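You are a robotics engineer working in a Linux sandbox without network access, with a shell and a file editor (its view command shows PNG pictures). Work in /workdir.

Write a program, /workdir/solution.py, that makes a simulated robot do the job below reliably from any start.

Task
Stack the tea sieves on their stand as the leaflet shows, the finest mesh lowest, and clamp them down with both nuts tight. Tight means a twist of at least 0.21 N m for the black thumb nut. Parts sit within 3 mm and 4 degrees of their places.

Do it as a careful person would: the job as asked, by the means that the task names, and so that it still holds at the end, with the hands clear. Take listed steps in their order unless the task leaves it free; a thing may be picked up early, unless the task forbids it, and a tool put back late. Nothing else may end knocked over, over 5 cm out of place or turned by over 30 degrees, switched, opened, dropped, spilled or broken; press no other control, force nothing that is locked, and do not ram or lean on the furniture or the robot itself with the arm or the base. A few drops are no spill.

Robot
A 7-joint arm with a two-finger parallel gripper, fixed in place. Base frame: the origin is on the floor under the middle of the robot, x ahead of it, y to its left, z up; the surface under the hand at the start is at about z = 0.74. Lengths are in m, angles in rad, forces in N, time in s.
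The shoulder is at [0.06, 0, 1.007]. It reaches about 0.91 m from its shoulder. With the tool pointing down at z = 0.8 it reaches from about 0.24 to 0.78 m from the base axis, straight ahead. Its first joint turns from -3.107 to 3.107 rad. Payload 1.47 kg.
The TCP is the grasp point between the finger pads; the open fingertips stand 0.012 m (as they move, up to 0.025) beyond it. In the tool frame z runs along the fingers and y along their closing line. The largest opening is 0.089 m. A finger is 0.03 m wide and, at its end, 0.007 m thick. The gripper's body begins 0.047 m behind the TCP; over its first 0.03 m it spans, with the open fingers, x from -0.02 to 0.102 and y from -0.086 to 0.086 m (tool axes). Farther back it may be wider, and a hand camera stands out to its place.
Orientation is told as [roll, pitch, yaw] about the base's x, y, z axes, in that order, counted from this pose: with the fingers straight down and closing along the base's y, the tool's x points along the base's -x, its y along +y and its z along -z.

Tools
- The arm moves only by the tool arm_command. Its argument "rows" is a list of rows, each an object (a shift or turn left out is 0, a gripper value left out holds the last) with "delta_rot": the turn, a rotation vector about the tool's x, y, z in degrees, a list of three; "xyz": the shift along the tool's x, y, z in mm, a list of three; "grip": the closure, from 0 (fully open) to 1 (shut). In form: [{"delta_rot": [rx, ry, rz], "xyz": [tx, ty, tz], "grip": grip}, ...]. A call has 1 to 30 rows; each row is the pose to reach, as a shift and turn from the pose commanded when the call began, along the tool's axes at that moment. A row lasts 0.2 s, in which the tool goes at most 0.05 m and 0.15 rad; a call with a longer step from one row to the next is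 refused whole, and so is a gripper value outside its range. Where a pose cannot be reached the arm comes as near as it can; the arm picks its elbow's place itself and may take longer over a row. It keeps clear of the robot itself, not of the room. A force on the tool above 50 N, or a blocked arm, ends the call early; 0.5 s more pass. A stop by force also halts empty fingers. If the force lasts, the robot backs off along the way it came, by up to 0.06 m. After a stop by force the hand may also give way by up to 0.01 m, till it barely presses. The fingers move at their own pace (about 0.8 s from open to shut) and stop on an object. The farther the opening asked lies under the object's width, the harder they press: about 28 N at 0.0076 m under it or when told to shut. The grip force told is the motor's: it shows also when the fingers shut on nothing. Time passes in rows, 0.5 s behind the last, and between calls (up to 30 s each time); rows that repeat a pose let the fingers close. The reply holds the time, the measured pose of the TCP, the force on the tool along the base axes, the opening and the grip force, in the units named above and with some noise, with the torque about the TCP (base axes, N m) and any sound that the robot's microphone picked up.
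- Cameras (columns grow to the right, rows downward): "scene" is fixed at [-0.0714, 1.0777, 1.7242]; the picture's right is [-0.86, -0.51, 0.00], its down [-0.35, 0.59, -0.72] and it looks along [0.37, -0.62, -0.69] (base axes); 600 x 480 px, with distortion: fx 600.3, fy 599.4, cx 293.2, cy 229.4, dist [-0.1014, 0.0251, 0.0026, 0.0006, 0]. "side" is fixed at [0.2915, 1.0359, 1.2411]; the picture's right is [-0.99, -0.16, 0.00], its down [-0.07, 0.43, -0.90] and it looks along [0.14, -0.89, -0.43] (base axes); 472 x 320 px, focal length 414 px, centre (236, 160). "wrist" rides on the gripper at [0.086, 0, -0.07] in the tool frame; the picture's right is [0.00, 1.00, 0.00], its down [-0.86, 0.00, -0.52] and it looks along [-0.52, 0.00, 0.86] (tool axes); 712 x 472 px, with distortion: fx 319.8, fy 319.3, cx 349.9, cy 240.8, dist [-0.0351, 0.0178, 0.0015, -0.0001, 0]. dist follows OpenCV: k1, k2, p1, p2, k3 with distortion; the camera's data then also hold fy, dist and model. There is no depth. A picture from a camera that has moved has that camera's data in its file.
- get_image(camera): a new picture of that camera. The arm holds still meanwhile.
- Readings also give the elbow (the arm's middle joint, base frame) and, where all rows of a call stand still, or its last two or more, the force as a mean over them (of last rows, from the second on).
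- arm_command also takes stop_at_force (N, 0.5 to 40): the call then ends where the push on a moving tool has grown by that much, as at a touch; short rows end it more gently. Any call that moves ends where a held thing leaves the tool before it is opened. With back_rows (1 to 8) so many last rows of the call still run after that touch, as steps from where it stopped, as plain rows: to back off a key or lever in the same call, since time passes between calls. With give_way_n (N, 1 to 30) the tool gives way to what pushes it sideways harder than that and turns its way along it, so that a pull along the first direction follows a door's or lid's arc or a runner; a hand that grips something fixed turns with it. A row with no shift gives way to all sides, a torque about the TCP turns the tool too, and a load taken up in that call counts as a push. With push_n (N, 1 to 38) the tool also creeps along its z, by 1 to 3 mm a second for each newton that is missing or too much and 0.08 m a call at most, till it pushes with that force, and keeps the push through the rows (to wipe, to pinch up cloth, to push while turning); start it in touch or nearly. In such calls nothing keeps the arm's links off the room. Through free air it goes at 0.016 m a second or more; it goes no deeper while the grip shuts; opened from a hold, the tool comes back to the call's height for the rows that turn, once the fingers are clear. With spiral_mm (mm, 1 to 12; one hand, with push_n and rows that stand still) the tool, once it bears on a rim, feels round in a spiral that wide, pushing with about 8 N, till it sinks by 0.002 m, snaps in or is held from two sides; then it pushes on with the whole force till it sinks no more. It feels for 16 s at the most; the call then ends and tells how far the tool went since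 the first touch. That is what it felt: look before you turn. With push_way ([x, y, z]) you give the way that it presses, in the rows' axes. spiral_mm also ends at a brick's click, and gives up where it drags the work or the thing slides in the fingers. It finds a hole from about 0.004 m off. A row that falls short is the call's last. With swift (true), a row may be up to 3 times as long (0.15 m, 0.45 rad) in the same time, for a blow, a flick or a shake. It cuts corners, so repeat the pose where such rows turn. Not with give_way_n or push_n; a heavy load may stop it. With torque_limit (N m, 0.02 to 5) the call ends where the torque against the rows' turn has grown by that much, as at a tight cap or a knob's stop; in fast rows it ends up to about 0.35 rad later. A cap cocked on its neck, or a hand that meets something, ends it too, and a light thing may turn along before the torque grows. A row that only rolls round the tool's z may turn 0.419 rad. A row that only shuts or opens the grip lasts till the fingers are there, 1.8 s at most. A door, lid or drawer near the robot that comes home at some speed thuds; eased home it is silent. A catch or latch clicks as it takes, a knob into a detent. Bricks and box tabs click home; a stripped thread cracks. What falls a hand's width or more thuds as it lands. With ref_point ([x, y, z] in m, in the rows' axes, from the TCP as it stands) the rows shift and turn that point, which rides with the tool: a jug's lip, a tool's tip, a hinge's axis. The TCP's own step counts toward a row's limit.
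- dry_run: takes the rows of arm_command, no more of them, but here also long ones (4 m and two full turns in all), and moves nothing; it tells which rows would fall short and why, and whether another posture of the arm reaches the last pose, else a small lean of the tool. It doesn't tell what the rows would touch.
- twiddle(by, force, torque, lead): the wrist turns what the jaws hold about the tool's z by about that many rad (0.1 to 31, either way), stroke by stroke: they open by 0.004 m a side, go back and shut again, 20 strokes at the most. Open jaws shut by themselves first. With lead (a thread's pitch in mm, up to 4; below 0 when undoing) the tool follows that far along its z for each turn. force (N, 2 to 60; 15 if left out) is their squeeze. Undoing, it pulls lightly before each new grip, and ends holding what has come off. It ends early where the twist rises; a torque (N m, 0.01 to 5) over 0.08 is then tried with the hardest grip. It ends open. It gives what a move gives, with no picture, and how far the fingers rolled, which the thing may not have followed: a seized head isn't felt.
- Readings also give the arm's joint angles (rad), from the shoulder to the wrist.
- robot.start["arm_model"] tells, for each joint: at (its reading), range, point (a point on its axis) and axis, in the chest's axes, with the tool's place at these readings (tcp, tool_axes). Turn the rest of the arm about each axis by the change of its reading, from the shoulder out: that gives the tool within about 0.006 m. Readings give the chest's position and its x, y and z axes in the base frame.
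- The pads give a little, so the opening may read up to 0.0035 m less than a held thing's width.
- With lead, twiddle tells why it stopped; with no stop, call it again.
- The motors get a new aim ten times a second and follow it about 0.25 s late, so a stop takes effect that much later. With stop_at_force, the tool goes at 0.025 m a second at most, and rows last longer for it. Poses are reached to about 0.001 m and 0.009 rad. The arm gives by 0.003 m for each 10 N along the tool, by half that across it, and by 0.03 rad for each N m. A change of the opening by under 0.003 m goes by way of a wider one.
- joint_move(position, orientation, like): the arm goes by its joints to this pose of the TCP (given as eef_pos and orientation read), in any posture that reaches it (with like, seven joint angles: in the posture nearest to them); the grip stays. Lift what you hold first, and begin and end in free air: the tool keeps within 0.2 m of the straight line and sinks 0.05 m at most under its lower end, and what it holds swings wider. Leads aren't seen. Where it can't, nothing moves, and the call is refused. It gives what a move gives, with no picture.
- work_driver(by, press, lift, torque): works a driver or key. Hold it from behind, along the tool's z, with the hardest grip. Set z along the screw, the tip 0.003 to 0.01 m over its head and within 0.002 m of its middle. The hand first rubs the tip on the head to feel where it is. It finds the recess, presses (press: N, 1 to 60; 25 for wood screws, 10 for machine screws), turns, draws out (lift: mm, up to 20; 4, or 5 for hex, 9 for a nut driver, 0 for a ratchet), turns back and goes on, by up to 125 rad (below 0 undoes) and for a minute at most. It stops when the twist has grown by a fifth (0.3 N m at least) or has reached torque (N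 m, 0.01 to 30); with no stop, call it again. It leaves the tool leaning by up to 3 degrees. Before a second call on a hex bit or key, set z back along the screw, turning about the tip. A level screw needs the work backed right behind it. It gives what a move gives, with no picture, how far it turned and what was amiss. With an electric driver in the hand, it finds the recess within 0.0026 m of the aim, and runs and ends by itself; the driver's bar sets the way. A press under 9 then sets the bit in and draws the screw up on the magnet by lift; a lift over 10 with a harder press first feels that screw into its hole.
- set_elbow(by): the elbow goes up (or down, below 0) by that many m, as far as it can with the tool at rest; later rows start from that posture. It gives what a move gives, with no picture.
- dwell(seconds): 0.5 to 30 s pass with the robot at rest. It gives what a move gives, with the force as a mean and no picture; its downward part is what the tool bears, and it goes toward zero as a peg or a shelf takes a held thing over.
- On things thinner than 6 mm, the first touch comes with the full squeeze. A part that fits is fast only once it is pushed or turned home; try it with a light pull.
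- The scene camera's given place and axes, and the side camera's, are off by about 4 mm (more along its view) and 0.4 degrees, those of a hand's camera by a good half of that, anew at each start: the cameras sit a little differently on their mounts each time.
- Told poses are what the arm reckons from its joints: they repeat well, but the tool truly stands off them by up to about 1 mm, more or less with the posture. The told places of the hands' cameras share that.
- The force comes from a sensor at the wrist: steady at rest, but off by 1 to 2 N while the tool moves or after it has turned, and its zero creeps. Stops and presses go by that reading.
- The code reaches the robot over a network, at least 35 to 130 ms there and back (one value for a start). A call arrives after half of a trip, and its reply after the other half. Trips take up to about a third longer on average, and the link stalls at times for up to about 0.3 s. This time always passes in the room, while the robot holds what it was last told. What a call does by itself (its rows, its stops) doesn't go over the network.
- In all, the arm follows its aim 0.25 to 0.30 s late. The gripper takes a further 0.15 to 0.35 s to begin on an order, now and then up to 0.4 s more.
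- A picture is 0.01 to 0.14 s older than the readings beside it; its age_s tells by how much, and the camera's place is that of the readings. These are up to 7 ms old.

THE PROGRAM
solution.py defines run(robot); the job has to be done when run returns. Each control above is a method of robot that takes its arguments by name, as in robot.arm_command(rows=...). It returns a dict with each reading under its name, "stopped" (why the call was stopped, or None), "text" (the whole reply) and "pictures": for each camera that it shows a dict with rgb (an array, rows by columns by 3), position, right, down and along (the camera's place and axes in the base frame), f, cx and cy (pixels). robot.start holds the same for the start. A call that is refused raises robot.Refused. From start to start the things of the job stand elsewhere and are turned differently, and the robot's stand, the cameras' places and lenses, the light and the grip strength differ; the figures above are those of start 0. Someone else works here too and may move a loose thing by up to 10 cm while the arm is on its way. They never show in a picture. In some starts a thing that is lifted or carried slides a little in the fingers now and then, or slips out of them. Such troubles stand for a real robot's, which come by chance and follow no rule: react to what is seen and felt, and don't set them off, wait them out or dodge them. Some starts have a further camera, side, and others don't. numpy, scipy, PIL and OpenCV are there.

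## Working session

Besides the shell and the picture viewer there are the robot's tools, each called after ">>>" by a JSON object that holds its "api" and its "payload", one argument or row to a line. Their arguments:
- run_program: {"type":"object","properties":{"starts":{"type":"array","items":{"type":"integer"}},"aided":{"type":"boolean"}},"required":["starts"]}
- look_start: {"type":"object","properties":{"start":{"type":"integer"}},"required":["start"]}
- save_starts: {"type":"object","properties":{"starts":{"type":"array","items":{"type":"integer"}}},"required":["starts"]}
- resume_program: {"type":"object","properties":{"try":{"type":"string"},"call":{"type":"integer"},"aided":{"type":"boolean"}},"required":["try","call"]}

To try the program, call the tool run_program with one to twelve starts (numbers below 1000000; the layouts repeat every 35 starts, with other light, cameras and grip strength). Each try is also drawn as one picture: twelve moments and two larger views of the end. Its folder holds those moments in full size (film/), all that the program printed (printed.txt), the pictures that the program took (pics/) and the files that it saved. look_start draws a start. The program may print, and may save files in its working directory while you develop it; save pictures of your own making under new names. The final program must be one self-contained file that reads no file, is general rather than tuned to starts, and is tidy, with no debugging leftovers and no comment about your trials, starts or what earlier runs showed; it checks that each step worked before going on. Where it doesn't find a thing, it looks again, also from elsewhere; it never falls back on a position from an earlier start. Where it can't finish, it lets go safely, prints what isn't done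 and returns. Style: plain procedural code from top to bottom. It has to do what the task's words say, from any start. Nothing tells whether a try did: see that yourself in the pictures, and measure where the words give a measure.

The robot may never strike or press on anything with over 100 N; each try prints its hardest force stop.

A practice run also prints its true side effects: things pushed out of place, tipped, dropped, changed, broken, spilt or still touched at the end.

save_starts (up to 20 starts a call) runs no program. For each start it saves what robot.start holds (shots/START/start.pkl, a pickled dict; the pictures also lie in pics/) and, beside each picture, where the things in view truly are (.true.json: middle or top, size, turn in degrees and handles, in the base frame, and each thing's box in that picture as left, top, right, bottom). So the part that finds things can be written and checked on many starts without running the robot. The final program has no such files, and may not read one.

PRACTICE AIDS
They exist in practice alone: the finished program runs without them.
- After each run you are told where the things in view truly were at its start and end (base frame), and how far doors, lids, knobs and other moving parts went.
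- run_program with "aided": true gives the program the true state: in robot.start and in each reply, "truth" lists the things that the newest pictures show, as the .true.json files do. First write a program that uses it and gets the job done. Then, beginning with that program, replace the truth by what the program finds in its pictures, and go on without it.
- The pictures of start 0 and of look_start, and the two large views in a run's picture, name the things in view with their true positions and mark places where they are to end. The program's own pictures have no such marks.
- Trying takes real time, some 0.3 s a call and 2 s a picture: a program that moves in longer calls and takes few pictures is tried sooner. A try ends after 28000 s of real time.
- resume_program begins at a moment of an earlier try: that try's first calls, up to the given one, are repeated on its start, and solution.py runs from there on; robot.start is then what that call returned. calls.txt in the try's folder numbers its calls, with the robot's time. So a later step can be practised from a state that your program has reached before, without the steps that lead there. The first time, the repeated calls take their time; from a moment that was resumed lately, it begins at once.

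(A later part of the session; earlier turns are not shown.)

```bash
cd /workdir; cat > dev/sum.sh <<'E'
#!/bin/sh
for d in /workdir/runs/$1_start*; do echo "== $(basename $d)"; grep -E "trying again|< carry False|recognise None|put_down <|left the tool|heard|refused|< gauge_stand False|start_nut None|run_down False|tighten False|Not done|make_plan None|on_stack None|is_seated False|< search|Error|blocked|STOP.*(50|limit )" $d/printed.txt | sed -E 's/ STAND.*//; s/^ +//; s/; the commanded.*//; s/F=\[.*STOP/STOP/' | cut -c1-190; done
E
chmod +x dev/sum.sh; dev/sum.sh 018
```

```text
== 018_start10
< tighten False  cpu=0.0
Not done: tight
< tighten False  cpu=0.0
Not done: tight
< tighten False  cpu=0.0
Not done: tight
< tighten False  cpu=0.0
Not done: tight
< tighten False  cpu=0.0
Not done: tight
< tighten False  cpu=0.0
Not done: tight
== 018_start11
#108 t=156.6 arm_c 11  pos=[0.1218 0.3896 0.8162] w=0.0000 STOP stopped in row 8: the held thing left the tool
< carry False  cpu=0.0
The red isn't in its place yet; trying again.
< search <red [0.1444 0.5545 0.768 ] yaw=0.0 tilt=0.0 sh=0.94> TRUE [[0.144, 0.555, 0.754] yaw=110.0 tilt=0]
< tighten False  cpu=0.0
Not done: tight
< tighten False  cpu=0.0
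Not done: tight
< tighten False  cpu=0.0
Not done: tight
< tighten False  cpu=0.0
Not done: tight
< tighten False  cpu=0.0
Not done: tight
< tighten False  cpu=0.0
Not done: tight
== 018_start13
< is_seated False TRUE [[0.461, 0.422, 0.9] yaw=-84.0 tilt=0]
The lid isn't in its place yet; trying again.
< tighten False  cpu=0.0
Not done: tight
< tighten False  cpu=0.0
Not done: tight
< tighten False  cpu=0.0
Not done: tight
< tighten False  cpu=0.0
Not done: tight
< tighten False  cpu=0.0
Not done: tight
< tighten False  cpu=0.0
Not done: tight
== 018_start14
#31 t=48.2 arm_c 21  pos=[ 0.6064 -0.2888  0.8162] w=0.0000 STOP stopped in row 13: the held thing left the tool
< carry False  cpu=0.0
The pan isn't in its place yet; trying again.
< search <pan [ 0.6656 -0.3288  0.768 ] yaw=0.0 tilt=0.0 sh=1.00> TRUE [[0.665, -0.329, 0.754] yaw=51.0 tilt=0]
#182 t=242.0 arm_c 13  pos=[ 0.4584 -0.1174  0.8194] w=0.0000 STOP stopped in row 7: the held thing left the tool
< carry False  cpu=0.0
The bar isn't in its place yet; trying again.
< search <bar [ 0.4125 -0.0852  0.7534] yaw=146.2 tilt=6.0 sh=0.92> TRUE [[0.412, -0.087, 0.754] yaw=-34.0 tilt=180]
< make_plan None  cpu=0.4
Not done: bar
== 018_start15
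< is_seated False TRUE [[0.492, 0.378, 0.911] yaw=135.0 tilt=0]
The bar isn't in its place yet; trying again.
< make_plan None  cpu=0.0
Not done: bar
== 018_start2
< tighten False  cpu=0.0
Not done: tight
< tighten False  cpu=0.0
Not done: tight
< tighten False  cpu=0.0
Not done: tight
< tighten False  cpu=0.0
Not done: tight
< tighten False  cpu=0.0
Not done: tight
< tighten False  cpu=0.0
Not done: tight
== 018_start3
< search <blue [0.4876 0.3029 0.768 ] yaw=0.0 tilt=0.0 sh=0.75> TRUE [[0.49, 0.303, 0.754] yaw=119.0 tilt=0]
< make_plan None  cpu=0.4
Not done: bar
== 018_start4
< search <blue [0.5801 0.3081 0.768 ] yaw=0.0 tilt=0.0 sh=0.86> TRUE [[0.582, 0.308, 0.754] yaw=114.0 tilt=0]
< is_seated False TRUE [[0.382, 0.353, 0.9] yaw=70.0 tilt=0]
The lid isn't in its place yet; trying again.
< tighten False  cpu=0.0
Not done: tight
< tighten False  cpu=0.0
Not done: tight
< tighten False  cpu=0.0
Not done: tight
< tighten False  cpu=0.0
Not done: tight
< tighten False  cpu=0.0
Not done: tight
< tighten False  cpu=0.0
Not done: tight
== 018_start5
< is_seated False TRUE [[0.43, 0.393, 0.911] yaw=-49.0 tilt=0]
The bar isn't in its place yet; trying again.
< make_plan None  cpu=0.0
Not done: bar
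== 018_start6
< is_seated False TRUE [[0.318, 0.486, 0.9] yaw=-102.0 tilt=0]
The lid isn't in its place yet; trying again.
#160 t=237.3 arm_c 8  pos=[0.1965 0.3634 0.8194] w=0.0000 STOP stopped in row 8: the held thing left the tool
< carry False  cpu=0.0
The bar isn't in its place yet; trying again.
< search None TRUE [[0.263, 0.344, 0.751] yaw=-67.0 tilt=90]
Not done: bar
== 018_start8
< search <yellow [0.6088 0.0865 0.768 ] yaw=0.0 tilt=0.0 sh=0.97> TRUE [[0.609, 0.084, 0.754] yaw=139.0 tilt=0]
< tighten False  cpu=0.0
Not done: tight
< tighten False  cpu=0.0
Not done: tight
< tighten False  cpu=0.0
Not done: tight
< tighten False  cpu=0.0
Not done: tight
< tighten False  cpu=0.0
Not done: tight
< tighten False  cpu=0.0
Not done: tight
== 018_start9
< is_seated False TRUE [[0.527, 0.412, 0.839] yaw=-177.0 tilt=6]
The green isn't in its place yet; trying again.
< tighten False  cpu=0.0
Not done: tight
< tighten False  cpu=0.0
Not done: tight
< tighten False  cpu=0.0
Not done: tight
< tighten False  cpu=0.0
Not done: tight
< tighten False  cpu=0.0
Not done: tight
< tighten False  cpu=0.0
Not done: tight
```

```bash
cd /workdir; wc -l src/*.py; cat src/a_head.py src/b_move.py
```

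```text
   86 src/a_head.py
  126 src/b_move.py
   93 src/c_see.py
  131 src/d_fit.py
  107 src/e_find.py
  178 src/f_plan.py
  409 src/g_job.py
 1130 total
"""Stack the tea sieves on their stand, finest mesh lowest, and clamp them with both thumb nuts.

A thing is a dict: its kind, the middle of its top (place) and its axes. A station is a pose of the
tool as (x, y, z, spin), where spin is the turn of the last joint; the tool points straight down
there, or leans outward just enough to reach.
"""
import math

import cv2
import numpy as np
from scipy import ndimage
from scipy.spatial.transform import Rotation

UP = np.array([0.0, 0.0, 1.0])
FLIP = np.diag([1.0, -1.0, -1.0])

# The robot.
SHOULDER = np.array([0.06, 0.0, 1.007])
TOOL_DOWN = np.diag([-1.0, 1.0, -1.0])
UPPER_ARM, FOREARM, WRIST_OFFSET, TOOL_LENGTH = 0.2977, 0.3512, 0.076, 0.247
STRETCH = 0.64              # farthest distance from shoulder to wrist that is used
SPIN_LIMIT = 2.7            # farthest turn of the last joint that is used
OPENING = 0.089
CAMERA = np.array([0.0857, 0.0, -0.071])
CAMERA_AXES = np.array([[0.0, -0.8558, -0.5173], [1.0, 0.0, 0.0], [0.0, -0.5173, 0.8558]])
FINGER_EDGES = np.array([[(16.06, 51.75, -5.4), (16.06, 51.75, 6.6)], [(16.06, 49.0, 9.18), (16.06, 46.5, 9.1)],
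                         [(10.0, 44.4, 9.64), (-8.0, 44.4, 9.64)], [(-13.76, 44.4, 2.6), (-13.76, 44.4, -14.4)],
                         [(16.06, 52.64, -22.4), (16.06, 52.64, -11.4)]]) / 1000
HAND = np.array([(x, y, 0.025) for x in (-0.012, 0.012) for y in (-0.016, 0.016)]
                + [(x, y, -0.047) for x in (-0.033, 0.0, 0.033) for y in (-0.05, -0.017, 0.017, 0.05)]
                + [(0, -0.04, -0.025), (0, 0.04, -0.025), (0, -0.07, -0.05), (0, 0.07, -0.05)]
                + [(0.06, 0, -0.06), (0.08, 0, -0.055), (0.1, -0.01, -0.06), (0.1, 0.01, -0.06)])

# The kit. Heights are counted from the table.
TABLE = 0.74
TABLE_RGB = np.array([0.82, 1.0, 0.89], np.float32)
CUPS = ["pan", "black", "yellow", "green", "blue", "red"]       # the leaflet's order, from below
WALL_RGB = {"black": (0.22, 0.25, 0.24), "yellow": (0.95, 0.79, 0.25), "green": (0.27, 0.5, 0.33),
            "blue": (0.22, 0.39, 0.61), "red": (0.67, 0.27, 0.25)}
RIM, LID_RIM, SPIGOT = 0.051, 0.016, 0.006
PLATE, PLATE_TOP, RING_TOP = (0.085, 0.062), 0.014, 0.022
BAR, BAR_THICKNESS = (0.08, 0.011), 0.008
ROD, ROD_RADIUS, ROD_TOP, LEAD = 0.066, 0.004, 0.193, 0.00125
EASEL_TOP = 0.27
HEIGHT = {"lid": 0.024, "bar": 0.028, "nut": 0.021, **dict.fromkeys(CUPS, 0.028)}
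SEATED_TOP = {**{cup: 0.044 + 0.022 * k for k, cup in enumerate(CUPS)}, "lid": 0.172, "bar": 0.185,
              "nut": ROD_TOP + 0.021}

# How each part is held: TCP over its top, opening before the grasp, width read when it is held.
HOLD = {"lid": (0.0095, 0.04, 0.0196), "bar": (0.009, 0.04, 0.022), "nut": (0.0085, 0.044, 0.0268),
        **dict.fromkeys(CUPS, (0.006, 0.022, 0.0046))}

TRAVEL = TABLE + 0.32       # the empty hand clears everything at this height
LIFT = 0.042                # a part is carried this high, just over the loose ones
STAGE = 0.175               # it is raised this far beside the stand
FIRST_TURN = 4 * np.pi / 3  # a nut is started with this turn
FREE_RUN = 30.0             # a nut turns this far, in rad, and is still just clear of the bar
TWISTS = (0.25, 0.5, 0.55)  # N m; the wrist's reading peaks well over the twist that the nut keeps

state = {}


def unit(vectors):
    return vectors / (np.linalg.norm(vectors, axis=-1, keepdims=True) + 1e-12)


def wrap(angle):
    return (angle + np.pi) % (2 * np.pi) - np.pi


def level(yaw):
    return Rotation.from_euler("z", yaw).as_matrix()


def yaw_of(axes):
    return math.atan2(axes[1, 0], axes[0, 0])


def tilt_of(axes):
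    return math.acos(min(1.0, abs(axes[2, 2])))


def apart(a, b):
    """The level distance between two places."""
    return np.linalg.norm((np.asarray(a)[..., :2] - np.asarray(b)[..., :2]), axis=-1)


# ---------------------------------------------------------------- moving

def azimuth(places):
    return np.arctan2(places[..., 1], places[..., 0] - SHOULDER[0])


def lean_at(places):
    """How far the tool has to lean outward to reach these places."""
    arm = places[..., :3] - SHOULDER
    far, hand = np.linalg.norm(arm, axis=-1), math.hypot(TOOL_LENGTH, WRIST_OFFSET)
    slack = np.arccos(np.clip((far ** 2 + hand ** 2 - STRETCH ** 2) / (2 * far * hand), -1, 1))
    return np.maximum(0, np.arctan2(apart(places, SHOULDER), -arm[..., 2]) - math.atan2(WRIST_OFFSET, TOOL_LENGTH) - slack)


def attitude(stations):
    angles = np.stack([azimuth(stations), -lean_at(stations), -stations[..., 3]], -1)
    return Rotation.from_euler("ZYZ", angles.reshape(-1, 3)).as_matrix().reshape(*angles.shape, 3) @ FLIP


def station(place, heading):
    """The station at a place with the camera's side of the hand toward heading."""
    return np.append(place, wrap(azimuth(place) - heading))


def raised(at, by):
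    return at + np.array([0, 0, by, 0])


def posture(place, axes):
    """Joint angles near a pose, with the elbow up."""
    wrist = place - TOOL_LENGTH * axes[:, 2] - SHOULDER
    turn = math.atan2(wrist[1], wrist[0])
    lean = math.atan2(axes[:, 2] @ level(turn)[:, 0], -axes[2, 2])
    out = math.hypot(*wrist[:2]) - WRIST_OFFSET * math.cos(lean)
    high = wrist[2] - WRIST_OFFSET * math.sin(lean)
    a, b, c = UPPER_ARM, FOREARM, min(math.hypot(out, high), STRETCH)
    shoulder = math.atan2(out, high) - math.acos((a * a + c * c - b * b) / (2 * a * c)) - 0.177
    elbow = np.pi + 0.4 - math.acos((a * a + b * b - c * c) / (2 * a * b))
    return [turn, shoulder, 0.0, elbow, 0.0, np.pi - shoulder - elbow - lean, float(wrap(turn - yaw_of(axes)))]


def note(reply, pose=None):
    """Keep a reply, and the pose that the next rows will count from."""
    state["reply"] = reply
    if pose is None or reply["stopped"]:
        pose = np.array(reply["eef_pos"]), Rotation.from_euler("xyz", reply["orientation"]).as_matrix() @ TOOL_DOWN
    state["place"], state["axes"] = pose
    return not reply["stopped"]


def follow(robot, poses, step=0.048, opening=None, settle=False, **options):
    """Move the tool through poses. False if something stopped it."""
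    dense, place, axes = [], state["place"], state["axes"]
    for goal, goal_axes in poses:
        turn = Rotation.from_matrix(axes.T @ goal_axes).as_rotvec()
        count = max(1, math.ceil(np.linalg.norm(goal - place) / step), math.ceil(np.linalg.norm(turn) / 0.145))
        dense += [(place + (goal - place) * k / count, axes @ Rotation.from_rotvec(turn * k / count).as_matrix())
                  for k in range(1, count + 1)]
        place, axes = goal, goal_axes
    dense += dense[-1:] * settle
    for first in range(0, len(dense), 30):
        rows = [dict(xyz=((place - state["place"]) @ state["axes"] * 1000).tolist(),
                     delta_rot=Rotation.from_matrix(state["axes"].T @ axes).as_rotvec(degrees=True).tolist(),
                     **({} if opening is None else {"grip": 1 - opening / OPENING}))
                for place, axes in dense[first:first + 30]]
        if not note(robot.arm_command(rows=rows, **options), dense[first + len(rows) - 1]):
            return False
    return True


def between(stations):
    """The poses along straight ways from station to station, a row apart."""
    poses = []
    for a, b in zip(stations, stations[1:]):
        turn = abs(b[3] - a[3] - wrap(azimuth(b) - azimuth(a))) + abs(lean_at(b) - lean_at(a))
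        count = max(1, math.ceil(np.linalg.norm((b - a)[:3]) / 0.046), math.ceil(turn / 0.12))
        poses += [(at[:3], attitude(at)) for at in np.linspace(a, b, count + 1)[1:]]
    return poses


def here():
    return station(state["place"], yaw_of(state["axes"]))


def shift(robot, by, **options):
    return follow(robot, [(state["place"] + by, state["axes"])], **options)


def touch(robot, depth, force, step):
    """Go down gently, by depth at most (up, if below 0). True if the tool met something."""
    place, axes = state["place"], state["axes"]
    if shift(robot, -UP * depth, step=step, stop_at_force=force):
        return False
    if apart(place, state["place"]) < 0.002:
        state["place"], state["axes"] = np.array([*place[:2], state["place"][2]]), axes
    return True


def grip(robot, opening):
    note(robot.arm_command(rows=[dict(grip=1 - opening / OPENING)]), (state["place"], state["axes"]))
    return state["reply"]["gripper_width"]


def rise(robot, opening=None):
    """Take the empty hand straight up, clear of everything."""
    if state["place"][2] < TRAVEL - 0.01:
        follow(robot, between([here(), raised(here(), TRAVEL - state["place"][2])]), opening=opening)


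def swing(robot, place, axes):
    """Go to a pose high over the table."""
    rise(robot)
    angles = Rotation.from_matrix(axes @ TOOL_DOWN.T).as_euler("xyz")
    try:
        return note(robot.joint_move(position=place.tolist(), orientation=angles.tolist(), like=posture(place, axes)),
                    (place, axes))
    except robot.Refused:
        return follow(robot, between([here(), station(place, yaw_of(axes))]) + [(place, axes)], settle=True)


def visit(robot, goal, opening):
    """Bring the empty hand to a station from above."""
    over = raised(goal, max(0.0, TRAVEL - goal[2]))
    return swing(robot, over[:3], attitude(over)) and follow(robot, between([over, goal]), opening=opening, settle=True)
```

```bash
cd /workdir; cat src/g_job.py
```

```text
# ---------------------------------------------------------------- looking round

def look_down(robot, place):
    """A picture from a camera at this place that looks almost straight down, with the fingers shut."""
    axes = level(azimuth(place) + np.pi / 2) @ Rotation.from_euler("y", -0.38).as_matrix() @ FLIP
    rise(robot)
    if state["reply"]["gripper_width"] > 0.003:
        grip(robot, 0.0)
    swing(robot, place - axes @ CAMERA, axes)
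    return look(robot)


def on_arc(turn, radius, z):
    return np.array([SHOULDER[0] + radius * math.cos(turn), radius * math.sin(turn), z])


def calibrate(robot):
    """Find how the camera sits on its mount, from where the open fingers show in its picture."""
    for attempt in range(5):
        rise(robot)
        grip(robot, OPENING)
        view = look(robot)
        place, axes = view["tool"]
        fingers = fit([dict(view, seen=np.ones_like(view["seen"]))], dict(kind="fingers", place=place, axes=axes),
                      (0.0025, 0.002, 0.0035, 0, 0, 0))
        if fingers["share"] > 0.78:
            state["mount"] = (place - fingers["place"]) @ axes
            return True
        at = np.append(on_arc(azimuth(place), 0.45 + 0.03 * attempt, TRAVEL), 1.2 * attempt - 2.4)
        swing(robot, at[:3], attitude(at))
    return False


def survey(robot, radius, first):
    """Look along the table both ways, to its ends, and note the stand, the parts and whatever else is there."""
    views = [look_down(robot, on_arc(first, radius, TABLE + 0.45))]
    for way in (1, -1):
        turn, view = first, views[0]
        while abs(turn + way * 0.4) < 2.0:
            colours, seen = sample(view, np.array([on_arc(turn + way * 0.3, r, TABLE) for r in np.linspace(0.35, 0.8, 20)]))
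            if np.sum(is_table(colours) & seen) < 2:
                break
            turn += way * 0.4
            view = look_down(robot, on_arc(turn, radius, TABLE + 0.45))
            views.append(view)
    stand = find_stand(views, SHOULDER + (0.1, 0, 0), 0.8)
    if stand and ("stand" not in state or apart(stand["place"], state["stand"]["place"]) > 0.004):
        take_stand(stand)
    if "stand" in state:
        remember(find_parts(views, state["stand"]["place"], 0.6))
        map_room(views)
    return stand is not None


def take_stand(stand):
    """Note the stand's pose, keeping its two rods' names."""
    yaw = yaw_of(stand["axes"])
    if "stand" in state and stand["axes"][:, 0] @ state["stand"]["axes"][:, 0] < 0:
        yaw += np.pi
    state["stand"] = dict(stand, axes=level(yaw), place=np.array([*stand["place"][:2], TABLE + ROD_TOP]))


def gauge_stand(robot):
    """Measure the stand closely, from two sides just over its rods."""
    for attempt in range(3):
        stand, views = state["stand"], []
        heading = min(yaw_of(stand["axes"]) + np.array([0, np.pi]), key=lambda h: abs(station(stand["place"], h)[3] + 0.5))
        for turn in (-0.7, 0.7):
            at = station(stand["place"] + UP * 0.052 - 0.03 * level(heading + turn)[:, 0], heading + turn)
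            if views:
                follow(robot, between([here(), at]), settle=True)
            else:
                visit(robot, at, 0.0)
            views.append(look(robot))
        stand = fit(views, fit(views, stand, (0.004, 0.004, 0, 0, 0, 0.03)), (0.001, 0.001, 0.001, 0.004, 0.004, 0.005))
        if stand["share"] > (0.4 if "bar" in state["done"] else 0.55):
            take_stand(stand)
            return True
        stand = find_stand(views, stand["place"], 0.25)
        if stand:
            take_stand(stand)
        else:
            survey(robot, 0.55, azimuth(state["stand"]["place"]))
    return False


def track_stand(view):
    """Follow small shifts of the stand in a picture from over the stack."""
    stand = fit([view], state["stand"], (0.002, 0.002, 0, 0, 0, 0.015))
    if stand["share"] > 0.65:
        take_stand(stand)


def remember(things):
    state["parts"] = things + [old for old in state["parts"] if all(apart(old["place"], t["place"]) > 0.03 for t in things)]


def forget(thing):
    state["parts"] = [old for old in state["parts"] if old is not thing]
    state["last seen"] = thing["place"]


def recall(kind):
    return next((thing for thing in state["parts"] if thing["kind"] == kind), None)


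def on_stack(view, kind):
    """The part, if the picture shows it lying on top of the stack."""
    thing = dict(kind=kind, place=seat_of(kind), axes=state["stand"]["axes"])
    for spread in (1, 2.5):
        found = fit([view], thing, np.array([0.002, 0.002, 0.003, 0.04 * (kind != "bar"), 0.04, 0.02 * (kind == "bar")]) * spread)
        if found["share"] > 0.6 and found["place"][2] > thing["place"][2] - 0.008:
            if kind not in CUPS or cup_name([view], found) == kind:
                return found
    return None


def is_seated(view, thing):
    """True if a part on the stack lies level, at its height and in the middle."""
    seat = seat_of(thing["kind"])
    flat = fit([view], dict(thing, axes=level(yaw_of(thing["axes"]))), (0.001, 0.001, 0.002, 0, 0, 0))
    return apart(flat["place"], seat) < 0.0023 and abs(flat["place"][2] - seat[2]) < 0.002 and flat["share"] > 0.5


def search(robot, kind):
    """Look for a part: where it was last seen, among the cups that may be misnamed, and then all over the table."""
    names = [thing["kind"] for thing in state["parts"]] + state["done"]
    spots = [state.pop("last seen")] if "last seen" in state else []
    spots += [t["place"] for t in state["parts"] if kind in CUPS and t["kind"] in CUPS and names.count(t["kind"]) > 1]
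    for spot in spots:
        radius = np.clip(apart(spot, SHOULDER), 0.36, 0.6)
        view = look_down(robot, on_arc(azimuth(spot) + 0.05 / radius, radius, TABLE + 0.42))
        remember(find_parts([view], spot, 0.35))
        if recall(kind):
            return recall(kind)
    for radius, turn in ((0.55, 0.2), (0.42, 0.0)):
        survey(robot, radius, azimuth(state["stand"]["place"]) + turn)
        if recall(kind):
            return recall(kind)
    return None


def recognise(view, thing):
    """A part as a close picture shows it now, or None."""
    if is_on_stack(thing):
        return on_stack(view, thing["kind"])
    found = refine(view, thing)
    if found["share"] > 0.7 and (thing["kind"] not in CUPS or cup_name([view], found) == thing["kind"]):
        return found
    near = find_parts([view], thing["place"], 0.18)
    remember([other for other in near if other["kind"] != thing["kind"]])
    return min((t for t in near if t["kind"] == thing["kind"]), key=lambda t: apart(t["place"], thing["place"]), default=None)


# ---------------------------------------------------------------- picking, carrying and placing

def holding(kind):
    return abs(state["reply"]["gripper_width"] - HOLD[kind][2]) < (0.0025 if kind in CUPS else 0.005)


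def pick_up(robot, kind, rod):
    """Find a part and take hold of it. Gives the plan for it, or None."""
    opening = HOLD[kind][1]
    for attempt in range(6):
        thing = recall(kind) or search(robot, kind)
        plan = thing and make_plan(thing, rod)
        if not plan:
            return None
        arrived = visit(robot, hover_of(plan["grasp"]), opening)
        found = recognise(look(robot), thing)
        forget(thing)
        if not found:
            continue
        remember([found])
        grasp = grasp_of(found, azimuth(plan["grasp"]) - plan["grasp"][3], plan["side"])
        if not arrived or length_of(grasp - plan["grasp"]) > (0.07 if kind == "nut" else 0.025):
            continue
        axes = attitude(grasp)
        if follow(robot, [(grasp[:3] - 0.026 * axes[:, 2], axes)]):
            follow(robot, [(grasp[:3], axes)], step=0.004, stop_at_force=6)
        if np.linalg.norm(state["place"] - grasp[:3]) < 0.004:
            grip(robot, 0.0)
            if holding(kind):
                forget(found)
                return dict(plan, grasp=grasp, held=as_held(kind, plan["side"]))
            grip(robot, opening)
    return None


def in_hand(view, held):
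    """The held part's pose in the tool's axes, as the picture shows it."""
    if held["kind"] == "nut":
        return held
    place, axes = view["tool"]
    spread = (0.002, 0.0005, 0.004, 0.005, 0.05, 0.01) if held["kind"] == "bar" else (0.002, 0.0005, 0.004, 0.03, 0.06, 0)
    thing = fit([view], dict(held, place=place + axes @ held["place"], axes=axes @ held["axes"]), spread)
    if thing["share"] < 0.5:
        return held
    return dict(thing, place=(thing["place"] - place) @ axes, axes=axes.T @ thing["axes"])


def has_slid(held):
    """True if a part hangs too askew or too low in the fingers to be carried on."""
    pinch = held["axes"][:, 2] @ held["place"] / held["axes"][2, 2]
    return tilt_of(held["axes"]) > 0.12 or pinch > HOLD[held["kind"]][0] + 0.008


def put_down(robot, plan):
    """Go back to the nearest free spot on the way, and set the held part on the table there."""
    held, maps = plan["held"], heights(None)
    way = between([here(), *[at for at in plan["route"][::-1]][1:]])
    for count, (place, axes) in enumerate([(state["place"], state["axes"])] + way):
        spots = place + np.vstack([underside(held), HAND[:4]]) @ axes.T
        if maps[0][cells(spots)].max() == 0 and not state["off table"][cells(spots.mean(0))]:
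            break
    follow(robot, way[:count])
    lowest = (state["place"] + underside(held) @ state["axes"].T)[:, 2].min()
    touch(robot, lowest - TABLE + 0.003, 5, 0.003)


def carry(robot, plan):
    """Carry a part low over the table, raise it beside the stand and bring it over its seat."""
    kind = plan["kind"]
    if plan["route"] is None:
        return shift(robot, UP * 0.012, settle=True) and holding(kind)
    moved = follow(robot, between([plan["grasp"], raised(plan["grasp"], LIFT), *plan["route"][1:]]), settle=True)
    if not holding(kind):
        return False
    plan["held"] = in_hand(look(robot), plan["held"])
    if not moved or has_slid(plan["held"]):
        put_down(robot, plan)
        return False
    sag = underside(plan["held"])[:, 2].max() - HOLD[kind][0] - HEIGHT[kind]
    over = raised(plan["over"], max(0.0, sag))
    beside = plan["beside"]
    return follow(robot, between([beside, raised(beside, over[2] - beside[2]), over]), settle=True) and holding(kind)


NUDGES = [np.zeros(3)] * 2 + [0.0017 * level(k * 2.4)[:, 0] for k in range(5)]


def lower_in(robot, plan):
    """Lower a held part onto its seat. If it catches, lift it a little and aim again."""
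    kind, catch = plan["kind"], catch_of(plan["kind"])
    for nudge in NUDGES:
        view = look(robot)
        track_stand(view)
        plan["held"] = held = in_hand(view, plan["held"])
        axes = level(plan["heading"]) @ held["axes"].T
        seat = seat_of(kind) + nudge - axes @ held["place"]
        if follow(robot, [(seat + UP * (catch + 0.01), axes), (seat + UP * (catch + 0.003), axes)]):
            touch(robot, catch + 0.0045, 5, 0.0015)
        if not holding(kind) or state["place"][2] - seat[2] < 0.6 * catch:
            return
        shift(robot, UP * 0.01, settle=True)
        if not holding(kind):
            return
    touch(robot, 0.012, 4, 0.0015)


def let_go(robot, kind):
    """Open the fingers and draw them out."""
    grip(robot, 0.018 if kind in CUPS else HOLD[kind][1])
    shift(robot, UP * 0.05, settle=True)


def check_seat(robot, kind):
    """True if the part sits on the stack as it should. If it lies there askew, it is remembered."""
    view = look(robot)
    track_stand(view)
    thing = on_stack(view, kind)
    if thing and is_seated(view, thing):
        return True
    if thing:
        remember([thing])
    return False


def stack(robot, kind):
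    """Put one part in its place on the stand."""
    for attempt in range(8):
        plan = pick_up(robot, kind, 0)
        if not plan:
            return False
        if carry(robot, plan):
            lower_in(robot, plan)
        state["last seen"] = state["place"] + state["axes"] @ plan["held"]["place"]
        let_go(robot, kind)
        if apart(state["last seen"], state["stand"]["place"]) < 0.1 and check_seat(robot, kind):
            state["stack"] = min(SEATED_TOP[kind], SEATED_TOP["lid"])
            del state["last seen"]
            return True
        print(f"The {kind} isn't in its place yet; trying again.")
    return False


# ---------------------------------------------------------------- the nuts

def twist(robot, angle, step=0.41, **options):
    """Roll the tool about its own axis; above 0 tightens. False if something stopped it."""
    count = math.ceil(abs(angle) / step)
    rows = [dict(delta_rot=[0, 0, math.degrees(angle * k / count)]) for k in range(1, count + 1)]
    return note(robot.arm_command(rows=rows, **options), (state["place"], state["axes"] @ level(angle)))


def start_nut(robot, plan):
    """Set the held nut on its rod and turn it on till it holds against a light pull. Gives the rod's place, or None."""
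    axes = level(plan["heading"]) @ FLIP
    for nudge in NUDGES[1:5]:
        seat = seat_of("nut", plan["rod"]) + nudge + UP * HOLD["nut"][0]
        follow(robot, [(seat + UP * 0.011, axes)])
        if not touch(robot, 0.016, 4, 0.0012) or not holding("nut"):
            break
        first = np.array(state["reply"]["eef_pos"])
        twist(robot, FIRST_TURN, push_n=5)
        last = np.array(state["reply"]["eef_pos"])
        state["place"] = np.array([*state["place"][:2], last[2]])
        touch(robot, -0.006, 5, 0.001)
        if not holding("nut"):
            break
        if state["reply"]["eef_pos"][2] < last[2] + 0.0013:
            return (first + last) / 2
        shift(robot, UP * 0.006)
        twist(robot, -FIRST_TURN)
    return None


def over_nut(rod, turned):
    """Where the TCP belongs to hold a nut that has been turned this far."""
    return np.array([*state["nuts"][rod][:2], TABLE + SEATED_TOP["nut"] + HOLD["nut"][0] - 0.001 - LEAD * turned / (2 * np.pi)])


def run_down(robot, rod):
    """Turn a started nut down its rod, in long strokes, till it is just clear of the bar."""
    turned, flat = FIRST_TURN, np.pi / 3
    for stroke in range(10):
        grip(robot, HOLD["nut"][1])
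        twist(robot, -flat * ((here()[3] + SPIN_LIMIT + 0.1) // flat))
        follow(robot, [(over_nut(rod, turned), level(yaw_of(state["axes"])) @ FLIP)])
        grip(robot, 0.0)
        if not holding("nut"):
            return False
        spin = here()[3]
        twist(robot, min(SPIN_LIMIT - spin, FREE_RUN + 0.2 - turned), torque_limit=0.2)
        turned += here()[3] - spin
        if turned > FREE_RUN - 1:
            return True
    return False


def screw_on(robot, rod):
    """Put a nut on a rod and run it down."""
    for attempt in range(6):
        if not gauge_stand(robot):
            return False
        plan = pick_up(robot, "nut", rod)
        if not plan:
            return False
        place = start_nut(robot, plan) if carry(robot, plan) else None
        if place is not None:
            state["nuts"][rod] = place
            done = run_down(robot, rod)
            let_go(robot, "nut")
            return done
        state["last seen"] = state["place"]
        let_go(robot, "nut")
        print("The nut isn't on its rod yet; trying again.")
    return False


def tighten(robot, rod, torque):
    """Turn a nut on till the wrist feels this twist."""
    at = np.append(over_nut(rod, FREE_RUN + 4), -0.8)
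    axes = level(azimuth(at) - at[3]) @ FLIP
    follow(robot, [(np.array([*state["place"][:2], at[2] + 0.045]), state["axes"]), (at[:3] + UP * 0.045, axes),
                   (at[:3] + UP * 0.018, axes)], opening=HOLD["nut"][1])
    if touch(robot, 0.018, 6, 0.004):
        return False
    for attempt in range(2):
        reply = robot.twiddle(by=2 * np.pi, torque=torque, lead=LEAD * 1000)
        note(reply)
        if "torque" in (reply["stopped"] or ""):
            return True
    return False


def run(robot):
    state.clear()
    state.update(mount=np.zeros(3), parts=[], done=[], nuts={}, stack=RING_TOP)
    note(robot.start)
    if not calibrate(robot) or not survey(robot, 0.55, azimuth(state["place"])):
        return
    for kind in CUPS + ["lid", "bar"]:
        if kind in ("pan", "bar"):
            gauge_stand(robot)
        if not stack(robot, kind):
            print("Not done:", kind)
            return
        state["done"].append(kind)
    for rod in (-1, 1):
        if not screw_on(robot, rod):
            print("Not done: nut")
            return
    for torque in TWISTS:
        for rod in (1, -1):
            if not tighten(robot, rod, torque):
                print("Not done: tight")
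    rise(robot)
```

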